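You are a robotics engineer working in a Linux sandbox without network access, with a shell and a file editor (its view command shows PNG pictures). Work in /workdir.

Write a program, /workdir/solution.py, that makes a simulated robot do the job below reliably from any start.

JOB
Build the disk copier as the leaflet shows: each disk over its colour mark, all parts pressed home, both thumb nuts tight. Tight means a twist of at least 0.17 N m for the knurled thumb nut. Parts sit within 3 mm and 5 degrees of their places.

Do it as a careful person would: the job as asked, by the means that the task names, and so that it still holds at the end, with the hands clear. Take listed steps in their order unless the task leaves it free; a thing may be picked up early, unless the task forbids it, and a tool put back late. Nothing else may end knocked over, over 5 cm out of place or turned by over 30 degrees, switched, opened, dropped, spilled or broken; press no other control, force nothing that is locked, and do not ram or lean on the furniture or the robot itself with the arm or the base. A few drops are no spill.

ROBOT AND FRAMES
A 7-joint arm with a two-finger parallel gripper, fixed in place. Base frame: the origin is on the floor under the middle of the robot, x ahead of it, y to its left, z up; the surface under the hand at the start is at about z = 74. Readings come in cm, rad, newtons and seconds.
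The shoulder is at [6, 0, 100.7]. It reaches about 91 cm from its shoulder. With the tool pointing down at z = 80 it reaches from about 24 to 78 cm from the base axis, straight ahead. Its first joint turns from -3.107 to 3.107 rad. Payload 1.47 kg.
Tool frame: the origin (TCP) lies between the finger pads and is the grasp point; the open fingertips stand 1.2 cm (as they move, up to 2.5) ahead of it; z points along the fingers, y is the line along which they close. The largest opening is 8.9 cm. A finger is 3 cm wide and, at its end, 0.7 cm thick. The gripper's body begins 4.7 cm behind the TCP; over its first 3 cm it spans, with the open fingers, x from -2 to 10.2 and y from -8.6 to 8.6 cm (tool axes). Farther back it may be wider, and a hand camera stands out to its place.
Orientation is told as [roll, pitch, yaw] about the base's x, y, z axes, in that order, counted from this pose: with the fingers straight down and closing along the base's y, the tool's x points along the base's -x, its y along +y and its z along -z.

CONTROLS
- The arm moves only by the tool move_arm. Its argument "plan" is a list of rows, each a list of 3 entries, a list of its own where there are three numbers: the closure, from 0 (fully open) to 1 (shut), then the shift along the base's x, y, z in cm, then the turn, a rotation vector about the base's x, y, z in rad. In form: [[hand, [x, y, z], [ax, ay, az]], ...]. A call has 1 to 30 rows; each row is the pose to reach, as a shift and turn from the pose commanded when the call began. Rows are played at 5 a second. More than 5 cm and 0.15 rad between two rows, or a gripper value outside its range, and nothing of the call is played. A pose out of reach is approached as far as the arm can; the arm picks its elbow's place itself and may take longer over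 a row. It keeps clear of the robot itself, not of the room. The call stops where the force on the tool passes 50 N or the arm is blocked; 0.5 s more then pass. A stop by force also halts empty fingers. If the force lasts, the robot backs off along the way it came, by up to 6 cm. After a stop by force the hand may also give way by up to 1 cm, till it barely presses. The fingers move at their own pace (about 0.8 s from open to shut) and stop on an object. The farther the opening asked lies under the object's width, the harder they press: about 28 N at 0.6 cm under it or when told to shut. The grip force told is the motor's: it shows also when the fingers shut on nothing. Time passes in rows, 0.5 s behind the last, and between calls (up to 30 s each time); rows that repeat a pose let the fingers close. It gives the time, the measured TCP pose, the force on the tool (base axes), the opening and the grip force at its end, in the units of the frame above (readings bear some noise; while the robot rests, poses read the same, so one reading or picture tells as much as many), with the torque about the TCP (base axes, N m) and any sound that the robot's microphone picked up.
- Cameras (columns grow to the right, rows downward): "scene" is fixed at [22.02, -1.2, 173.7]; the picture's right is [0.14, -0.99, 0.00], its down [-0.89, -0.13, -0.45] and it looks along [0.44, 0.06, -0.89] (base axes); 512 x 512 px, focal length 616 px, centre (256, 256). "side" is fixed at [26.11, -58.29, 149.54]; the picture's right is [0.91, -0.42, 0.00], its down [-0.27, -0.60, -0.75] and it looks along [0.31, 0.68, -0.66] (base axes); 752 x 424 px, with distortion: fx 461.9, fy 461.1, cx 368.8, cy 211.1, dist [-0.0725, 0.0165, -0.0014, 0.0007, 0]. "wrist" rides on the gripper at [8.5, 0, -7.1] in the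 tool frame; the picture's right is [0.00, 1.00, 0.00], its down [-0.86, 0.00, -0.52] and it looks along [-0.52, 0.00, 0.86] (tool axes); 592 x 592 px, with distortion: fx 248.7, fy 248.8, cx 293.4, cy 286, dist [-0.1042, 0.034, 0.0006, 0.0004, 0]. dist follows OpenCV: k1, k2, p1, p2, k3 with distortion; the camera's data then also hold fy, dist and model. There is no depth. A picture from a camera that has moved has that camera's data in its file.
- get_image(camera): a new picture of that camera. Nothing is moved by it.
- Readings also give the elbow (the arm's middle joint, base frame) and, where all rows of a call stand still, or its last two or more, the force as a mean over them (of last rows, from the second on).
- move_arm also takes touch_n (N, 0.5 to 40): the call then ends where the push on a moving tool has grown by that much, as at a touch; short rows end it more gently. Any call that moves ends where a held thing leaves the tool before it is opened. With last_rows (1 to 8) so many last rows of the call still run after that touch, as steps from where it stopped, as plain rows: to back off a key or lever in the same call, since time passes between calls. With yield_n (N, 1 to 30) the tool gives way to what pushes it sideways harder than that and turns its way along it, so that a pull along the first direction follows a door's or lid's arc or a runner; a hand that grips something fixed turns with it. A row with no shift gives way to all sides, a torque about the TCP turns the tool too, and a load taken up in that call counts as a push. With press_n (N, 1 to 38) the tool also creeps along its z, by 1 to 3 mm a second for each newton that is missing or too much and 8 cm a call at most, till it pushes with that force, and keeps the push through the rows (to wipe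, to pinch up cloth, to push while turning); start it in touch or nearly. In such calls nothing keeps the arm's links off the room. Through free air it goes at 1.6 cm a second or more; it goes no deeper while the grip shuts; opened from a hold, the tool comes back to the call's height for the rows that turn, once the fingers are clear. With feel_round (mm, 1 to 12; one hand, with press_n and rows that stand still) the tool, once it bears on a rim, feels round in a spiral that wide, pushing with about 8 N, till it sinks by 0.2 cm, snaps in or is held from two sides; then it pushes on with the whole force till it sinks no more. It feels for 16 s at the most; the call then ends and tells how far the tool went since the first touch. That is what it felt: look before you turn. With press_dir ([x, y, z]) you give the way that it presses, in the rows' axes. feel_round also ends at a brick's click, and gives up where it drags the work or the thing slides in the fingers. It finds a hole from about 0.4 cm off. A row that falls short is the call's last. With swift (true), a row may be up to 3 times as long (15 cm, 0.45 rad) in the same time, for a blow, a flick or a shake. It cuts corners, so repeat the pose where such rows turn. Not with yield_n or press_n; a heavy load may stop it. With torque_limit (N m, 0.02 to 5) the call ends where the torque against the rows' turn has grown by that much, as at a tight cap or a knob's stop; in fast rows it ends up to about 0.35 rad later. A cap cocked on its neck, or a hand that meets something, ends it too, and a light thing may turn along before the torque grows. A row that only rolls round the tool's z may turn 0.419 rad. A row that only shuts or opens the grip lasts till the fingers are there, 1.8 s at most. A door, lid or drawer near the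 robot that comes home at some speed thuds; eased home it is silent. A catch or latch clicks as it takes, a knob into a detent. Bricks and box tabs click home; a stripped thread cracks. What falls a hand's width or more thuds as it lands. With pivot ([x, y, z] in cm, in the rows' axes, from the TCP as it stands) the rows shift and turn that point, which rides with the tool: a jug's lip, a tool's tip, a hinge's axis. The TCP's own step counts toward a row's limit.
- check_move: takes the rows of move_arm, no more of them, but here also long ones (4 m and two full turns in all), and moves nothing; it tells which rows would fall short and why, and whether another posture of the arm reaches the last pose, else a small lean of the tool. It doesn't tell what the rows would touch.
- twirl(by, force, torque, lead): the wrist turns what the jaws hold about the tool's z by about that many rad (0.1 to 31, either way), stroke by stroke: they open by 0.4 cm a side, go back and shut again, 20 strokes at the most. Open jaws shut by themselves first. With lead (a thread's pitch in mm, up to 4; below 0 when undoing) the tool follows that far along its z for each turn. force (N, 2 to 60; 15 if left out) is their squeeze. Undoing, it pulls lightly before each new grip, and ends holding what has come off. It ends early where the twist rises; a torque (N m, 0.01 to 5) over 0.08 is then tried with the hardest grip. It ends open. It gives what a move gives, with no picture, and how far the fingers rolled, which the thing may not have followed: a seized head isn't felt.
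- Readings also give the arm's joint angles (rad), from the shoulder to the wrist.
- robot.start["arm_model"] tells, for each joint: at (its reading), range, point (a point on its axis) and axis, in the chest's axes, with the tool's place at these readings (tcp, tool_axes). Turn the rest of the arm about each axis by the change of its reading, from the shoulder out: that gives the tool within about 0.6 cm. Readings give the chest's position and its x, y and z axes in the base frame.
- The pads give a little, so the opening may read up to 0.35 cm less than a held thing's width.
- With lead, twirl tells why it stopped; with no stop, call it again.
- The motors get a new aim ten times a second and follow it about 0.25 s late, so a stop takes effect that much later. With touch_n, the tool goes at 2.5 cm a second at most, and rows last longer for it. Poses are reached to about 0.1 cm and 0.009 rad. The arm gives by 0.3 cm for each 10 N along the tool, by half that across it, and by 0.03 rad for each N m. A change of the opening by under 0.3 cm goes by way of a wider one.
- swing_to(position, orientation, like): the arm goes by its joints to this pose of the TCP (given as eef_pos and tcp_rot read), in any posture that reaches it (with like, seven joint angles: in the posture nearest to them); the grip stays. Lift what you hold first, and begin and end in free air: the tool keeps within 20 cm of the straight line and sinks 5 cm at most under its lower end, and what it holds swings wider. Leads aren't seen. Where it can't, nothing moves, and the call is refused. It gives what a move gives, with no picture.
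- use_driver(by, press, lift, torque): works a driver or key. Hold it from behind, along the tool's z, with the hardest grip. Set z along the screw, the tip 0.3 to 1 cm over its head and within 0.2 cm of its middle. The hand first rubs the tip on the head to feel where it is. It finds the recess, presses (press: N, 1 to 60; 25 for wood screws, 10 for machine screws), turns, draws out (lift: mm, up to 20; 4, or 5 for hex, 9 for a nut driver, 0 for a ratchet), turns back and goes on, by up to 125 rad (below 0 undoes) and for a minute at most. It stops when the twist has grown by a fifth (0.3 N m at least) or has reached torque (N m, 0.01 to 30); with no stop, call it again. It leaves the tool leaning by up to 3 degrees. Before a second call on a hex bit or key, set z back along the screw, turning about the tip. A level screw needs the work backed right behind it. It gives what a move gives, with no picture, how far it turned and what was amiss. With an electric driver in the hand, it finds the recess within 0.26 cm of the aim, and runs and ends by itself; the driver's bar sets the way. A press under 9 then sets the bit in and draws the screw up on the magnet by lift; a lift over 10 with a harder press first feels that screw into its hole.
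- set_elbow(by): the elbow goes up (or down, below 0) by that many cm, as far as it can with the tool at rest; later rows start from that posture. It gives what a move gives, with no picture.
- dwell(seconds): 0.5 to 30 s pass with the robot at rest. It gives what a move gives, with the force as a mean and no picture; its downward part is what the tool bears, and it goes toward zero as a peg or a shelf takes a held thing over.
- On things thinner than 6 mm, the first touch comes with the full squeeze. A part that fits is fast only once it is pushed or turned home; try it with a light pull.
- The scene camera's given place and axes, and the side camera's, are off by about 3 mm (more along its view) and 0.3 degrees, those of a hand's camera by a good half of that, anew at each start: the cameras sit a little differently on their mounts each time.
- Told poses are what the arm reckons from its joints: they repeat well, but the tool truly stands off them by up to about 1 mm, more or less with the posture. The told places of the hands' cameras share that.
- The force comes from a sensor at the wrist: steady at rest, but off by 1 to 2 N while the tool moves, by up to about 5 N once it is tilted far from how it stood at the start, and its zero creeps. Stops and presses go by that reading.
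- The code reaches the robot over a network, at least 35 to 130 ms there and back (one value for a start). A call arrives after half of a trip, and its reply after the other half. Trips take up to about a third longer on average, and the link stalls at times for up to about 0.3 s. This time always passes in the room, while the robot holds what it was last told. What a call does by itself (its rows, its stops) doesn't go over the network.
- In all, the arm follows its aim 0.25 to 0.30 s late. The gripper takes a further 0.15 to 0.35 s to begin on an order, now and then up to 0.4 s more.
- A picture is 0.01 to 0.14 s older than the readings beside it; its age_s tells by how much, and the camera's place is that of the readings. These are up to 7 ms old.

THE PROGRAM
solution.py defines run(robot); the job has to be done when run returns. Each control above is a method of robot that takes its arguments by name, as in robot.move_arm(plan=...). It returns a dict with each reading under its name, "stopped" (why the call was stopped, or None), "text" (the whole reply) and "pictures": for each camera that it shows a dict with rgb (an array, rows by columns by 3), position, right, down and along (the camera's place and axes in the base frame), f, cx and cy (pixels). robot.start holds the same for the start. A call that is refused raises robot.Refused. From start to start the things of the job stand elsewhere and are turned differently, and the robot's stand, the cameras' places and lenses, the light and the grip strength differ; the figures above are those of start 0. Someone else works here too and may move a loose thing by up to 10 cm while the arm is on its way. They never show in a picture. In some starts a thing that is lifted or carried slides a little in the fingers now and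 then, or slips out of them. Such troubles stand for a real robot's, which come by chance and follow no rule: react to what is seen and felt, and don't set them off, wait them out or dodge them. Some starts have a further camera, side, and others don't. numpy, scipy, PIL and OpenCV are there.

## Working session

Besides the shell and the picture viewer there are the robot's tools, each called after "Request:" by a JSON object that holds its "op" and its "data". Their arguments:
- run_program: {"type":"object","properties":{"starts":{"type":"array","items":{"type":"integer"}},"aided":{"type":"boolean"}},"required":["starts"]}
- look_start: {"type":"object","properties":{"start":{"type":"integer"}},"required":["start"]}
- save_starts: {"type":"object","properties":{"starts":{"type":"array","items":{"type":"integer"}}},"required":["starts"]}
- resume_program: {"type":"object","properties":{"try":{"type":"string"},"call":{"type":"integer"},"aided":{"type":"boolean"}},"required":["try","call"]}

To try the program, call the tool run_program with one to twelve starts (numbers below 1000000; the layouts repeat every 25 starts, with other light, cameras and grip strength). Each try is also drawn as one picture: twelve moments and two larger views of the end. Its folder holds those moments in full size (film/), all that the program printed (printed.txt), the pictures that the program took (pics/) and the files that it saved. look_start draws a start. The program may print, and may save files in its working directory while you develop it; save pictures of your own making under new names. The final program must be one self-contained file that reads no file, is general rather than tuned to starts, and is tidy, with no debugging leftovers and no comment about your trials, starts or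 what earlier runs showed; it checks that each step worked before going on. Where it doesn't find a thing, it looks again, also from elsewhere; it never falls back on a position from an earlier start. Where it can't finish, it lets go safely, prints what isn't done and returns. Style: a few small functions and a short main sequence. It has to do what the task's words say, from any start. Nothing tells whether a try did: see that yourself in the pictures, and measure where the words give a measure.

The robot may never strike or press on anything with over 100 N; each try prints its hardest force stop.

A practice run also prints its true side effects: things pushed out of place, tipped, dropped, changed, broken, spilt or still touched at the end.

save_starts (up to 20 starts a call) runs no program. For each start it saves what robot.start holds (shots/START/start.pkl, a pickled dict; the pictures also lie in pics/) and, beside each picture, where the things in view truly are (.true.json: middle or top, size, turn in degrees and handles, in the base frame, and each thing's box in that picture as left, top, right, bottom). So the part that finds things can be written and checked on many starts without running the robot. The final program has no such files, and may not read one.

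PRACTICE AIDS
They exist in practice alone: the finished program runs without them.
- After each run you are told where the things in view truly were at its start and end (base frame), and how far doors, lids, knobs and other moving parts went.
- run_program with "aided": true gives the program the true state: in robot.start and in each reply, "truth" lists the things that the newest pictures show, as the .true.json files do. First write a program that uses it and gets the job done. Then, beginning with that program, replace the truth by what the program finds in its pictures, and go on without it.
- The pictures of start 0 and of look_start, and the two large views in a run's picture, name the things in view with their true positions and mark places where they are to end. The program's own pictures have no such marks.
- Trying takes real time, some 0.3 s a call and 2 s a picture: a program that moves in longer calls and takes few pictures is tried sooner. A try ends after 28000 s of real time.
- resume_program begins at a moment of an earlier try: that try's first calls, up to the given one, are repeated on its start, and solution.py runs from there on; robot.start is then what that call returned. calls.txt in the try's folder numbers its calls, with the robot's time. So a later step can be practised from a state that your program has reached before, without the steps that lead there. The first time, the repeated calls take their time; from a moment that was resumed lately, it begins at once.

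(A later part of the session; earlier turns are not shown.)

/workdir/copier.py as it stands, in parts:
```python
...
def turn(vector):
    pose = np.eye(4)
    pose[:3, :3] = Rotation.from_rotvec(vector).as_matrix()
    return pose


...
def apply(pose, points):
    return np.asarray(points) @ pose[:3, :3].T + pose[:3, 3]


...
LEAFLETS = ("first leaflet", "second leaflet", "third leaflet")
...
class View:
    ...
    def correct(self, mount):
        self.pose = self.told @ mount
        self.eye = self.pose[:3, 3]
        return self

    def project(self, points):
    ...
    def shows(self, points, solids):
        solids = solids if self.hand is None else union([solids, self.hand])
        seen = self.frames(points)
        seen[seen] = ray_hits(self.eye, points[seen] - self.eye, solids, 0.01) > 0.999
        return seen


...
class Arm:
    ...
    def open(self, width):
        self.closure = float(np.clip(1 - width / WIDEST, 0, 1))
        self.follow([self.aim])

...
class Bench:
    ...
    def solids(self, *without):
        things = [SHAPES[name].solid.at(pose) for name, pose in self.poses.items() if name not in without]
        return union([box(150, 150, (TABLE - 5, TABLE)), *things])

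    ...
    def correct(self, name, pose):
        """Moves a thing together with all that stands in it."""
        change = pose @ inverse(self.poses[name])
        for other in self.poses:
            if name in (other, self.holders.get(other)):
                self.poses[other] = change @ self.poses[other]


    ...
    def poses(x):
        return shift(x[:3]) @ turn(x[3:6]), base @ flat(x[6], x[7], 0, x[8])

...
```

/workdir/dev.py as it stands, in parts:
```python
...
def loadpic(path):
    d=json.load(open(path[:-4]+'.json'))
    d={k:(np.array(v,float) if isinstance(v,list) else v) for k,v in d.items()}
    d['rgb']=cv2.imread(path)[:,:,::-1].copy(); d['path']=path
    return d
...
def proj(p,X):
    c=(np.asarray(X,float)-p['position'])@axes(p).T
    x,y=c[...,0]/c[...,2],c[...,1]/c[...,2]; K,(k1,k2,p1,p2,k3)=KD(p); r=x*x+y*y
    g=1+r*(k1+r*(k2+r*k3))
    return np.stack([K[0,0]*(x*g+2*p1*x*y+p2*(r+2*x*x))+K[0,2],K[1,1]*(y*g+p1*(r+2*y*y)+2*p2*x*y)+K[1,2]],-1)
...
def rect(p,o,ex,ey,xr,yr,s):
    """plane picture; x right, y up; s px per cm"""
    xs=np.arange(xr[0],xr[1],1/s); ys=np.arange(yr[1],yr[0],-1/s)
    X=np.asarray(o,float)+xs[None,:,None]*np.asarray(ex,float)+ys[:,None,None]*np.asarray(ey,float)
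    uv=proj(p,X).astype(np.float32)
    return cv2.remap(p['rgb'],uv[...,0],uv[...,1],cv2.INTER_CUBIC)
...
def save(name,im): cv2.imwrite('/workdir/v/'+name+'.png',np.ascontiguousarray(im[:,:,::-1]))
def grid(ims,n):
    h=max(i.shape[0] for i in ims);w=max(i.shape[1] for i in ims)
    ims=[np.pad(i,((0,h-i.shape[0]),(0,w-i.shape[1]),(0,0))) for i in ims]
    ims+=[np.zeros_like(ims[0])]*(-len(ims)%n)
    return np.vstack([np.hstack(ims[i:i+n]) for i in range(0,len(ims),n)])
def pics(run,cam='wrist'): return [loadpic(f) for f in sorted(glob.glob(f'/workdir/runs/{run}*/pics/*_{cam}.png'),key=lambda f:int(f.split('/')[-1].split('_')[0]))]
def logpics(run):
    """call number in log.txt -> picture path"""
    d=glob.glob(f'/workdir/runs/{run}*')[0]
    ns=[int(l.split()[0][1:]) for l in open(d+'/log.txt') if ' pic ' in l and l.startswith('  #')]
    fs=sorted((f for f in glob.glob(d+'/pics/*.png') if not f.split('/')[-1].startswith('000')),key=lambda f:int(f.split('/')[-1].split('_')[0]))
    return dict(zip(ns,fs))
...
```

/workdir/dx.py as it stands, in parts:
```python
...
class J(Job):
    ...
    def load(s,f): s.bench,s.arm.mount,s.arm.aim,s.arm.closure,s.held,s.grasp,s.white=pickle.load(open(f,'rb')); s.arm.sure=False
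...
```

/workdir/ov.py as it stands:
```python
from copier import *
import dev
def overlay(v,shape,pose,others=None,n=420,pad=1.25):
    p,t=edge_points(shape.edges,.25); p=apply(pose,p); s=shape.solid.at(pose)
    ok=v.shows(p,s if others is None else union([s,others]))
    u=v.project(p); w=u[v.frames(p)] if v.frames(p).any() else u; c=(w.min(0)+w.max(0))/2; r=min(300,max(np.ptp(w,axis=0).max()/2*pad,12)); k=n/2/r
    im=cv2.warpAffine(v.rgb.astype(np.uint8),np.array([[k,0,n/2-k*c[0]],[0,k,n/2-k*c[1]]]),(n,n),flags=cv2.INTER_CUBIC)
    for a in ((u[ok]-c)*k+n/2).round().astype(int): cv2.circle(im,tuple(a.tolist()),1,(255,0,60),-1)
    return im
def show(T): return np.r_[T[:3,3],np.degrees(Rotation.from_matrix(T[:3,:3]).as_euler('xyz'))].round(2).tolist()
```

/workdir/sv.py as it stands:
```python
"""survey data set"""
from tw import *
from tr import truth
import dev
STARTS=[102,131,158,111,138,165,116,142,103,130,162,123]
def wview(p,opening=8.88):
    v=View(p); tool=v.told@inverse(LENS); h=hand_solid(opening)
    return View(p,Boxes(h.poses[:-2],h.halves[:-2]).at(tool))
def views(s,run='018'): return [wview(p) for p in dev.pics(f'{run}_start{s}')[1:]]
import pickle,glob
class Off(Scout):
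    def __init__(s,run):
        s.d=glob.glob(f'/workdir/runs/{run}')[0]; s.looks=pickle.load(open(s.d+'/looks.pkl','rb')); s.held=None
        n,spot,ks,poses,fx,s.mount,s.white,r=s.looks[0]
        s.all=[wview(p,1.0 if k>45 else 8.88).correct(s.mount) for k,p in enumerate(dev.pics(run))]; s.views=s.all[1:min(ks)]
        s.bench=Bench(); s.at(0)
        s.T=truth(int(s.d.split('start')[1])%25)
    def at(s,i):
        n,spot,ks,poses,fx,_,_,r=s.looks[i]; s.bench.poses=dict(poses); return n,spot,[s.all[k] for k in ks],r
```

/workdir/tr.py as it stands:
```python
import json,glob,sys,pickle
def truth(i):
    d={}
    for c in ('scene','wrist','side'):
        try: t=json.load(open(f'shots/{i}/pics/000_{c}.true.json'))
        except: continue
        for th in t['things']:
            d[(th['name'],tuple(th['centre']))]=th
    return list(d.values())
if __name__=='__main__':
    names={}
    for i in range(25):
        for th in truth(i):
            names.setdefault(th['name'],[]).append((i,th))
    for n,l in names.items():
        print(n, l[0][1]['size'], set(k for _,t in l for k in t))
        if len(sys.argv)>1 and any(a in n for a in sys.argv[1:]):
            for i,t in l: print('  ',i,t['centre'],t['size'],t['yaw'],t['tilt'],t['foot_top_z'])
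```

```bash
cd /workdir && cp solution.py solution_031.py && cp -r src src_old_1050; cat dev.py | head -70; ls runs/031_start711/film; ls runs/031_start711/pics | tail -4; ls runs/005*/pics | head -60 | tr '\n' ' '
```

```text
"""dev helpers: pictures, projection, triangulation"""
import numpy as np, cv2, json, glob
from scipy.spatial.transform import Rotation as Rot
from scipy.optimize import least_squares
np.set_printoptions(precision=3,suppress=True,linewidth=160)
def loadpic(path):
    d=json.load(open(path[:-4]+'.json'))
    d={k:(np.array(v,float) if isinstance(v,list) else v) for k,v in d.items()}
    d['rgb']=cv2.imread(path)[:,:,::-1].copy(); d['path']=path
    return d
def axes(p):
    u,_,vt=np.linalg.svd(np.array([p['right'],p['down'],p['along']])); return u@vt
def KD(p): return np.array([[p['f'],0,p['cx']],[0,p.get('fy',p['f']),p['cy']],[0,0,1]]),np.array(p.get('dist',np.zeros(5)),float)
def proj(p,X):
    c=(np.asarray(X,float)-p['position'])@axes(p).T
    x,y=c[...,0]/c[...,2],c[...,1]/c[...,2]; K,(k1,k2,p1,p2,k3)=KD(p); r=x*x+y*y
    g=1+r*(k1+r*(k2+r*k3))
    return np.stack([K[0,0]*(x*g+2*p1*x*y+p2*(r+2*x*x))+K[0,2],K[1,1]*(y*g+p1*(r+2*y*y)+2*p2*x*y)+K[1,2]],-1)
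def ray(p,uv):
    K,D=KD(p)
    n=cv2.undistortPointsIter(np.asarray(uv,float).reshape(-1,1,2),K,D,None,None,(3,50,1e-9)).reshape(-1,2)
    d=np.c_[n,np.ones(len(n))]@axes(p); return d/np.linalg.norm(d,axis=1)[:,None]
def onz(p,uv,z):
    d=ray(p,uv); return p['position']+d*((z-p['position'][2])/d[:,2])[:,None]
def tri(ps,uvs):
    A=np.zeros((3,3));b=np.zeros(3)
    for p,uv in zip(ps,uvs):
        d=ray(p,uv)[0];M=np.eye(3)-np.outer(d,d);A+=M;b+=M@p['position']
    return np.linalg.solve(A,b)
def rect(p,o,ex,ey,xr,yr,s):
    """plane picture; x right, y up; s px per cm"""
    xs=np.arange(xr[0],xr[1],1/s); ys=np.arange(yr[1],yr[0],-1/s)
    X=np.asarray(o,float)+xs[None,:,None]*np.asarray(ex,float)+ys[:,None,None]*np.asarray(ey,float)
    uv=proj(p,X).astype(np.float32)
    return cv2.remap(p['rgb'],uv[...,0],uv[...,1],cv2.INTER_CUBIC)
def ticks(im,xr,yr,s,step=1):
    im=np.ascontiguousarray(im)
    for x in np.arange(np.ceil(xr[0]/step)*step,xr[1],step):
        u=int(round((x-xr[0])*s)); cv2.putText(im,f'{x:g}',(u+2,12),0,0.4,(255,0,255),1)
        for y in np.arange(np.ceil(yr[0]/step)*step,yr[1],step):
            v=int(round((yr[1]-y)*s)); cv2.drawMarker(im,(u,v),(255,0,255),0,5,1)
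    for y in np.arange(np.ceil(yr[0]/step)*step,yr[1],step):
        cv2.putText(im,f'{y:g}',(2,int(round((yr[1]-y)*s))-2),0,0.4,(255,0,255),1)
    return im
def save(name,im): cv2.imwrite('/workdir/v/'+name+'.png',np.ascontiguousarray(im[:,:,::-1]))
def grid(ims,n):
    h=max(i.shape[0] for i in ims);w=max(i.shape[1] for i in ims)
    ims=[np.pad(i,((0,h-i.shape[0]),(0,w-i.shape[1]),(0,0))) for i in ims]
    ims+=[np.zeros_like(ims[0])]*(-len(ims)%n)
    return np.vstack([np.hstack(ims[i:i+n]) for i in range(0,len(ims),n)])
def pics(run,cam='wrist'): return [loadpic(f) for f in sorted(glob.glob(f'/workdir/runs/{run}*/pics/*_{cam}.png'),key=lambda f:int(f.split('/')[-1].split('_')[0]))]
def logpics(run):
    """call number in log.txt -> picture path"""
    d=glob.glob(f'/workdir/runs/{run}*')[0]
    ns=[int(l.split()[0][1:]) for l in open(d+'/log.txt') if ' pic ' in l and l.startswith('  #')]
    fs=sorted((f for f in glob.glob(d+'/pics/*.png') if not f.split('/')[-1].startswith('000')),key=lambda f:int(f.split('/')[-1].split('_')[0]))
    return dict(zip(ns,fs))
def sheet(run,ns,n=3,crop=(120,470,120,470),k=1.7,name='a'):
    L=logpics(run); out=[]
    for i in ns:
        im=cv2.resize(loadpic(L[i])['rgb'][crop[0]:crop[1],crop[2]:crop[3]],None,fx=k,fy=k,interpolation=cv2.INTER_CUBIC)
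        cv2.putText(im,str(i),(4,18),0,.6,(255,255,0),2); out.append(im)
    save(name,grid(out,n))
00_0s.png
01_39s.png
02_112s.png
03_192s.png
04_352s.png
05_556s.png
06_904s.png
07_1238s.png
08_1604s.png
09_1874s.png
10_2227s.png
11_2555s.png
949_wrist.json
949_wrist.png
989_wrist.json
989_wrist.png
000_scene.json 000_scene.png 000_side.json 000_side.png 000_wrist.json 000_wrist.png 005_wrist.json 005_wrist.png 007_wrist.json 007_wrist.png 009_wrist.json 009_wrist.png 016_wrist.json 016_wrist.png 018_wrist.json 018_wrist.png 020_wrist.json 020_wrist.png 023_wrist.json 023_wrist.png 025_wrist.json 025_wrist.png 027_wrist.json 027_wrist.png 030_wrist.json 030_wrist.png 032_wrist.json 032_wrist.png 034_wrist.json 034_wrist.png 037_wrist.json 037_wrist.png 039_wrist.json 039_wrist.png 041_wrist.json 041_wrist.png 043_wrist.json 043_wrist.png 046_wrist.json 046_wrist.png 048_wrist.json 048_wrist.png 050_wrist.json 050_wrist.png 052_wrist.json 052_wrist.png 055_wrist.json 055_wrist.png 057_wrist.json 057_wrist.png 059_wrist.json 059_wrist.png 062_wrist.json 062_wrist.png 064_wrist.json 064_wrist.png 067_wrist.json 067_wrist.png 072_wrist.json 072_wrist.png 
```

```bash
cd /workdir && python - <<'E'
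import dev,glob,cv2
out=[]
for r in sorted(glob.glob('runs/031_start*')):
    fs=sorted(glob.glob(r+'/pics/*_wrist.png'),key=lambda f:int(f.split('/')[-1].split('_')[0]))
    im=cv2.imread(fs[-1])[:,:,::-1][40:400,60:540].copy(); cv2.putText(im,r[-3:],(4,20),0,.7,(255,255,0),2); out.append(im)
dev.save('a',dev.grid(out,3))
E
```

```text
(no output)
```

View /workdir/v/a.png

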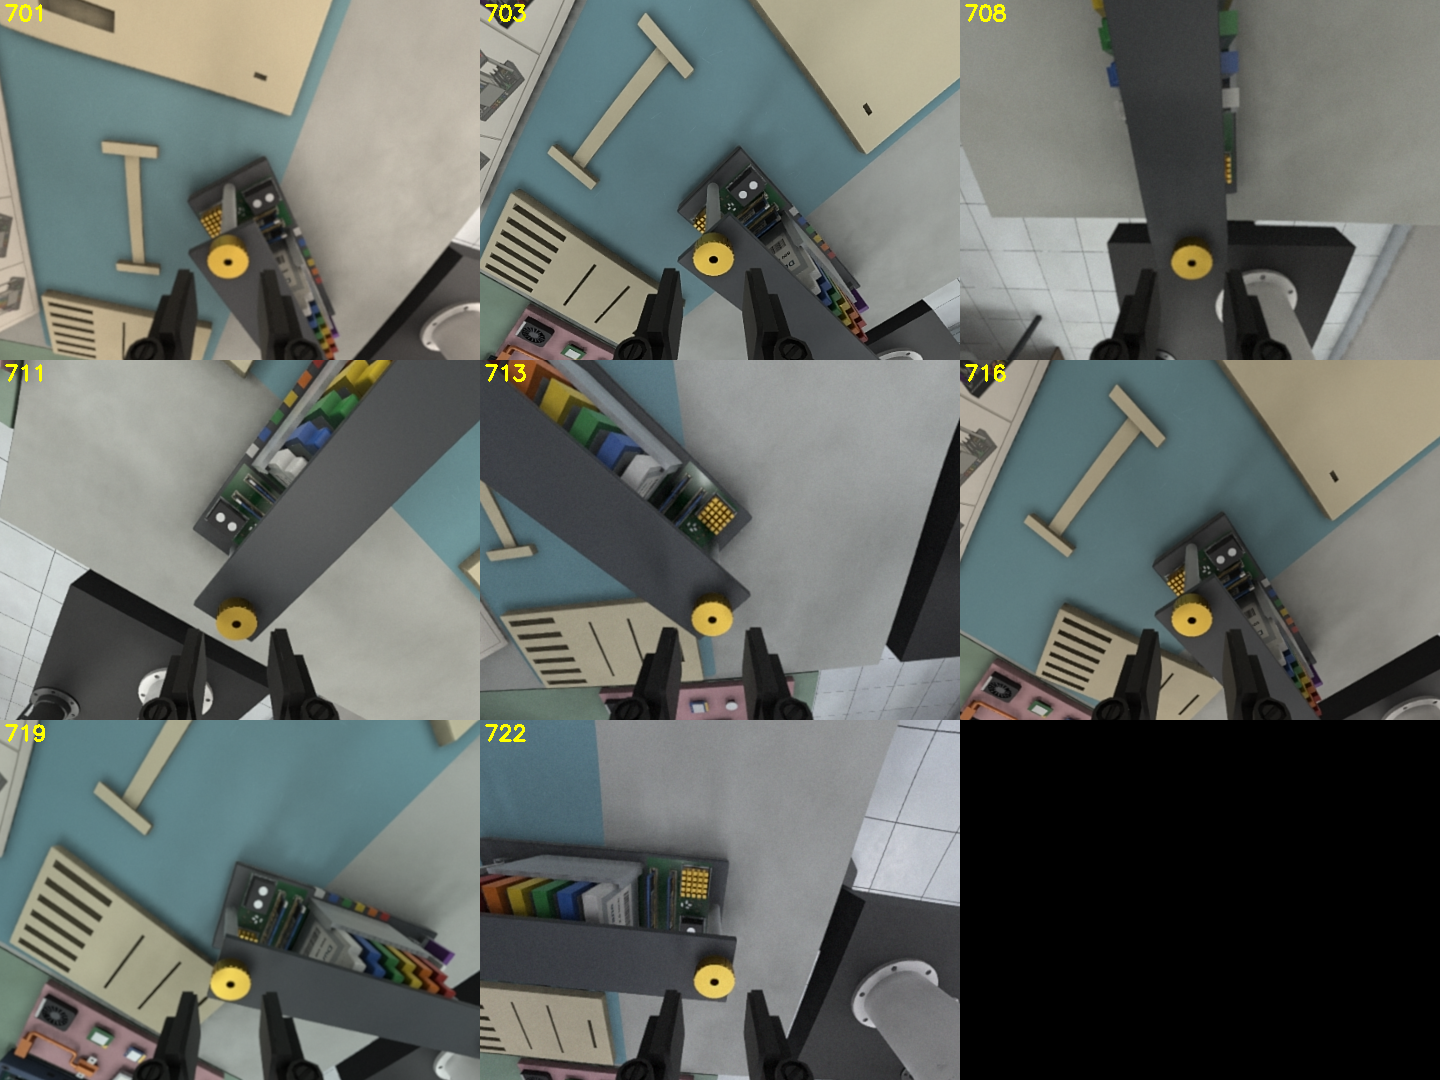

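```bash
cd /workdir && python - <<'E'
import dev,glob,cv2
P=dev.pics('005')
dev.save('a',dev.grid([cv2.putText(cv2.resize(p['rgb'],(230,230),interpolation=cv2.INTER_AREA),p['path'].split('/')[-1][:3],(4,16),0,.5,(255,0,255),2) for p in P],7)); print(len(P))
E
ls v | head -30
```

```text
29
a.png
b.png
b102.pkl
b103.pkl
b111.pkl
b116.pkl
b123.pkl
b130.pkl
b131.pkl
b138.pkl
b142.pkl
b158.pkl
b162.pkl
b165.pkl
c.png
d.png
o1.txt
o2.txt
s102.png
s111.png
s165.png
```

View /workdir/v/a.png

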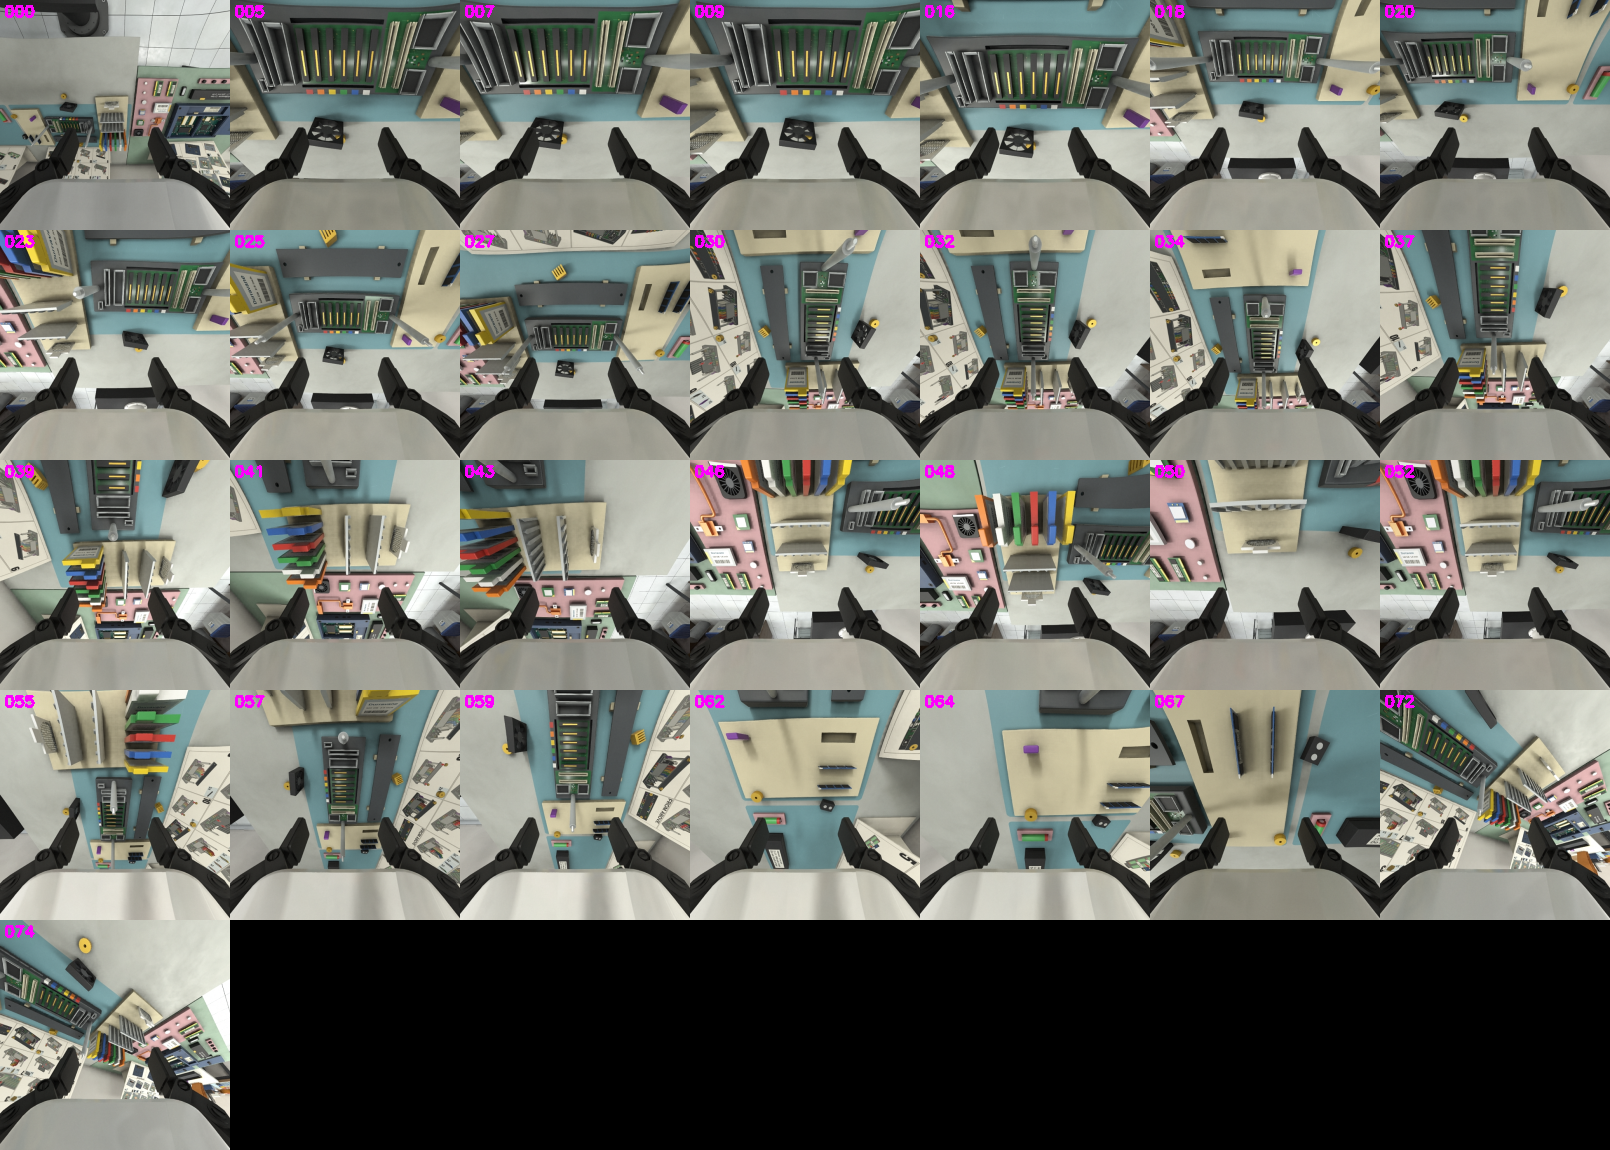

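```bash
cd /workdir && python - <<'E'
import dev,glob,cv2
P=[p for r in ('001','002','003','004') for p in dev.pics(r) if not p['path'].endswith('000_wrist.png')]
print(len(P)); P=P[:56]
dev.save('a',dev.grid([cv2.putText(cv2.resize(p['rgb'],(200,200),interpolation=cv2.INTER_AREA),p['path'].split('/')[-3][:3]+'/'+p['path'].split('/')[-1][:3],(4,16),0,.5,(255,0,255),2) for p in P],8))
E
ls runs | head -20
```

```text
8
003_start2
004_start0
005_start0
006_start0
007_start0
008_start7
009_start7
010_start0
010_start4
010_start7
011_start4
012_start4
013_start4
014_start32
014_start57
014_start7
015_start7
016_start7
017_start7
018_start102
```

View /workdir/v/a.png

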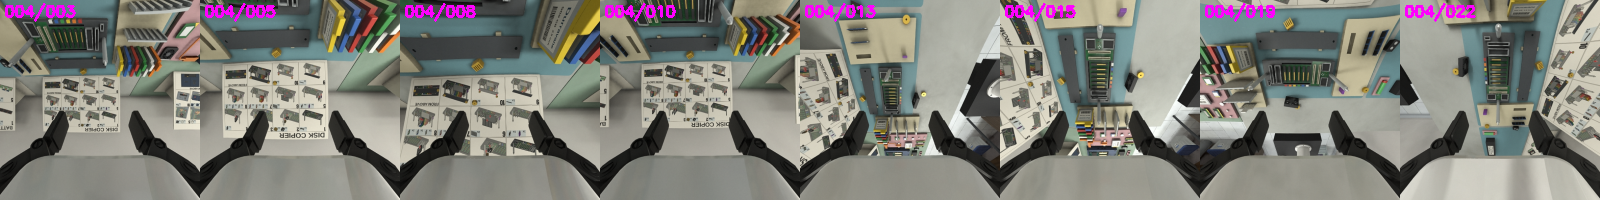

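```bash
cd /workdir && python - <<'E'
import dev,glob,cv2
P=[p for r in ('006','007') for p in dev.pics(r) if not p['path'].endswith('000_wrist.png')]
print(len(P)); P=P[:48]
dev.save('a',dev.grid([cv2.putText(cv2.resize(p['rgb'],(200,200),interpolation=cv2.INTER_AREA),p['path'].split('/')[-3][:3]+'/'+p['path'].split('/')[-1][:3],(4,16),0,.5,(255,0,255),2) for p in P],8))
E
```

```text
16
```

View /workdir/v/a.png

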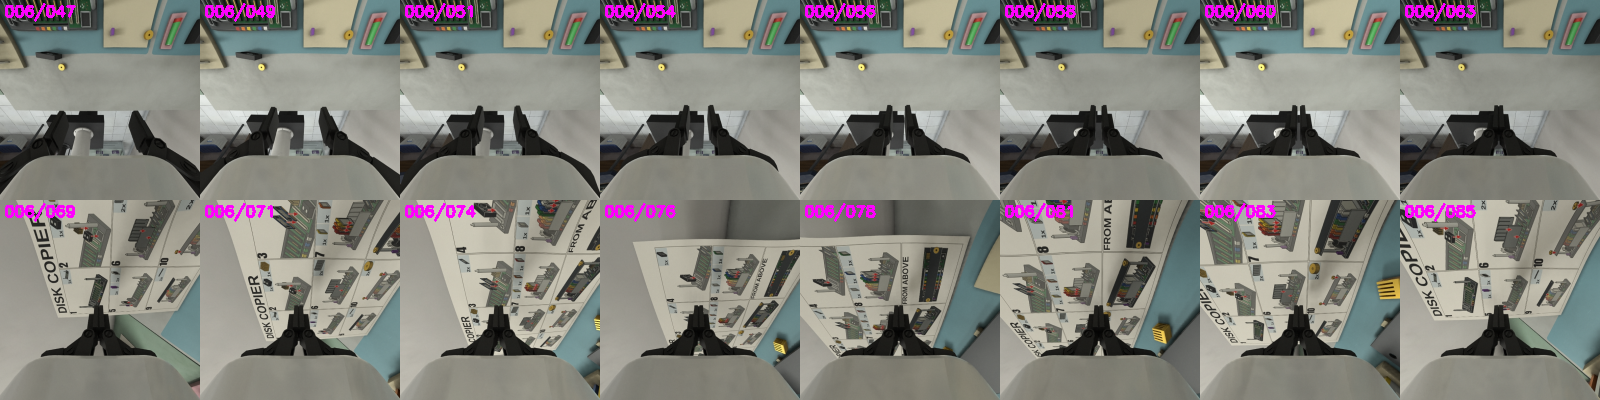

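```bash
cd /workdir && cat > t72.py <<'E'
from dx import *
import dev,glob
b=pickle.load(open('runs/027_start500/state_130.pkl','rb'))[0]
P=[p for p in dev.pics('006') if int(p['path'].split('/')[-1][:3])>=69]
L=min((b.poses[n] for n in LEAFLETS if n in b.poses),key=lambda p:abs(p[1,3]-3))@turn(-0.51*X); print(show(L))
o,ex,ez=L[:3,3],L[:3,0],L[:3,2]
def cell(xr,yr,s=40):
    c=o+np.mean(xr)*ex+np.mean(yr)*ez; best=None
    for p in P:
        cs=np.array([o+x*ex+y*ez for x in xr for y in yr]); uv=dev.proj(p,cs)
        ok=(uv>-20).all() and (uv[:,0]<610).all() and (uv[:,1]<345).all()
        a=cv2.contourArea(cv2.convexHull(uv.astype(np.float32)))*(1 if ok else .2)
        if best is None or a>best[0]: best=a,p
    return dev.rect(best[1],o,ex,ez,xr,yr,s)
dev.save('a',dev.grid([cell((x,x+10.5),(y,y+9.3)) for y in (17.7,8.8,0) for x in (-21,-10.5,0,10.5)],4))
E
python t72.py
```

```text
[83.39, 4.16, 74.0, -29.22, 0.0, -89.48]
```

View /workdir/v/a.png

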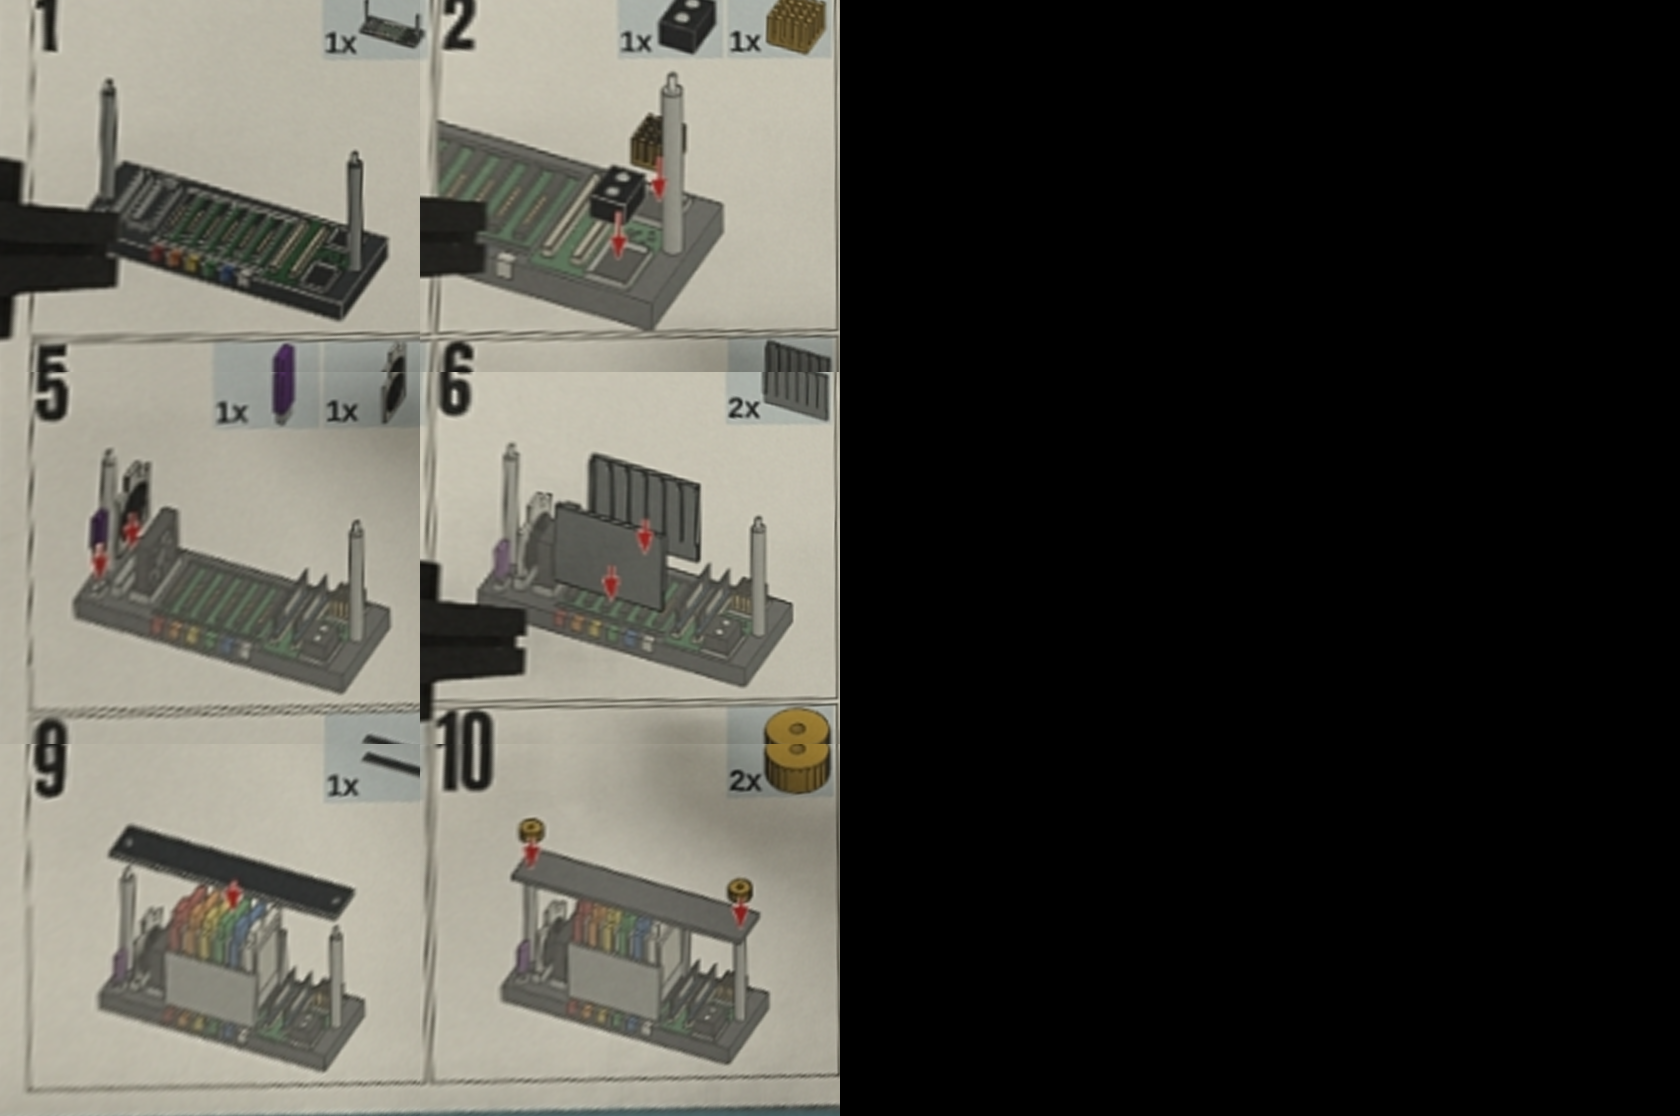

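```bash
cd /workdir && sed -i 's/\*(1 if ok else .2)/*(1 if ok else 0)/; s/for x in (-21,-10.5,0,10.5)\],4/for x in (0,10.5)],2/; s/(17.7,8.8,0)/(18.7,9.4,0.3)/' t72.py && python t72.py
```

```text
[83.39, 4.16, 74.0, -29.22, 0.0, -89.48]
```

View /workdir/v/a.png

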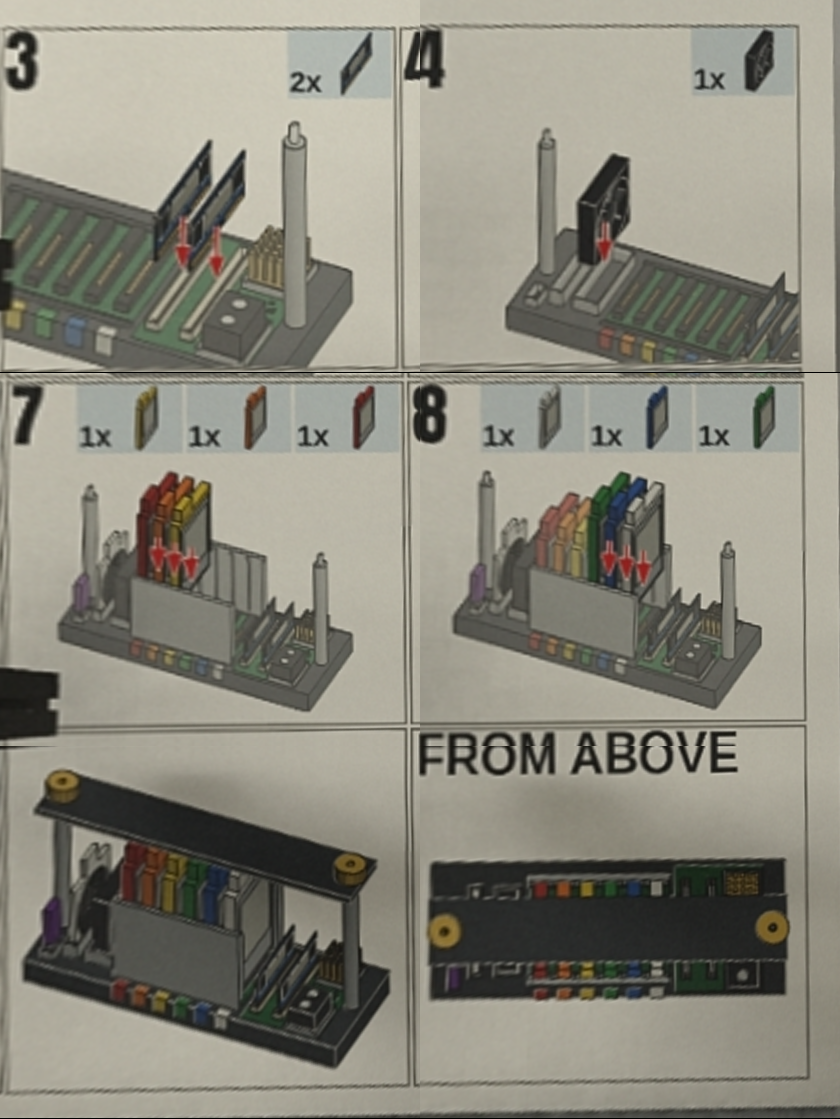

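```bash
cd /workdir && cat > t73.py <<'E'
from fd import *
import glob
out=[]
for r in ('029_start605','029_start624'):
    f=min(glob.glob(f'runs/{r}/state_*.pkl'),key=lambda f:int(f.split('_')[-1][:-4])); b,mount,*_=pickle.load(open(f,'rb'))
    L=dev.logpics(r); steps={l[5:].split(' call')[0]:int(l.split()[-1]) for l in open(f'runs/{r}/log.txt') if l.startswith('STEP')}
    for n,t in (('fan',.75),('dust filter',.23)):
        pose=b.poses[n]; P=[dev.loadpic(L[k]) for k in L if k<steps[n]+6]
        for side in (1,-1):
            best=None
            for p in P:
                v=wview(p,8).correct(mount); cs=apply(pose,[(side*t,y,z) for y in (-3,0,3) for z in (2,4,6)])
                if (v.eye-pose[:3,3])@pose[:3,0]*side<0: continue
                a=cv2.contourArea(cv2.convexHull(v.project(cs).astype(np.float32)))*v.shows(cs+0.3*side*pose[:3,0],b.solids(n)).mean()**3
                if best is None or a>best[0]: best=a,v
            v=best[1]; ys,zs=np.meshgrid(np.arange(-4,4,.02)*side,np.arange(8.3,-.5,-.02))
            uv=v.project(apply(pose,np.stack([ys*0+side*t,ys,zs],-1))).astype(np.float32)
            im=cv2.remap(v.rgb,uv[...,0],uv[...,1],cv2.INTER_CUBIC); im=np.uint8(255*(im/255.)**.6); out.append(im)
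dev.save('a',dev.grid(out,4))
E
python t73.py
```

```text
(no output)
```

View /workdir/v/a.png

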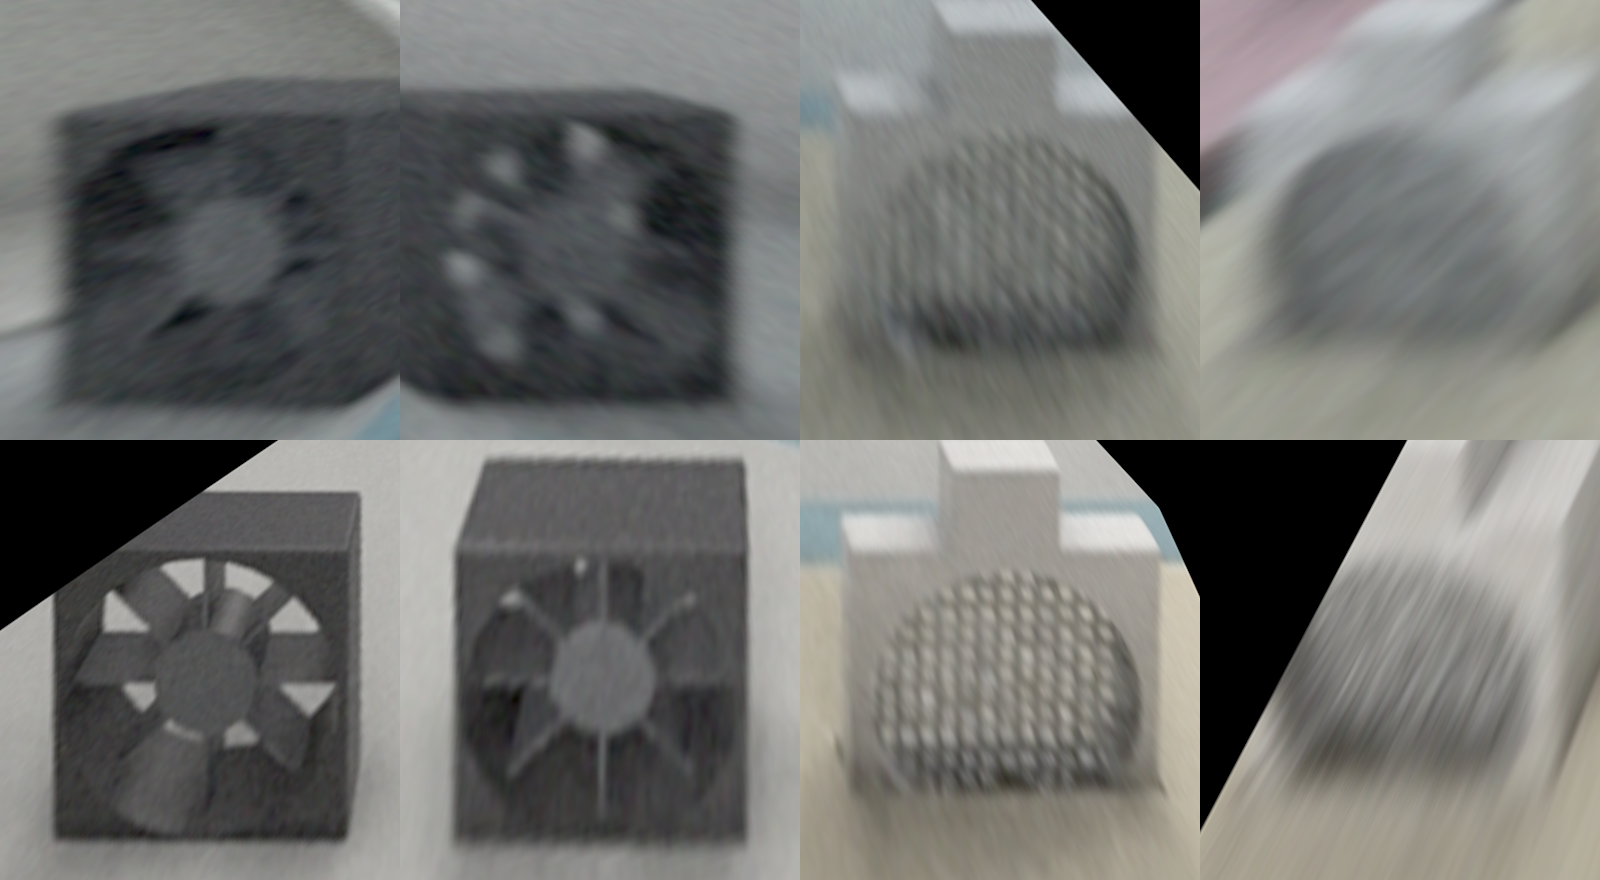

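```bash
cd /workdir && cmp solution.py solution_031.py
```

```text
(no output)
```

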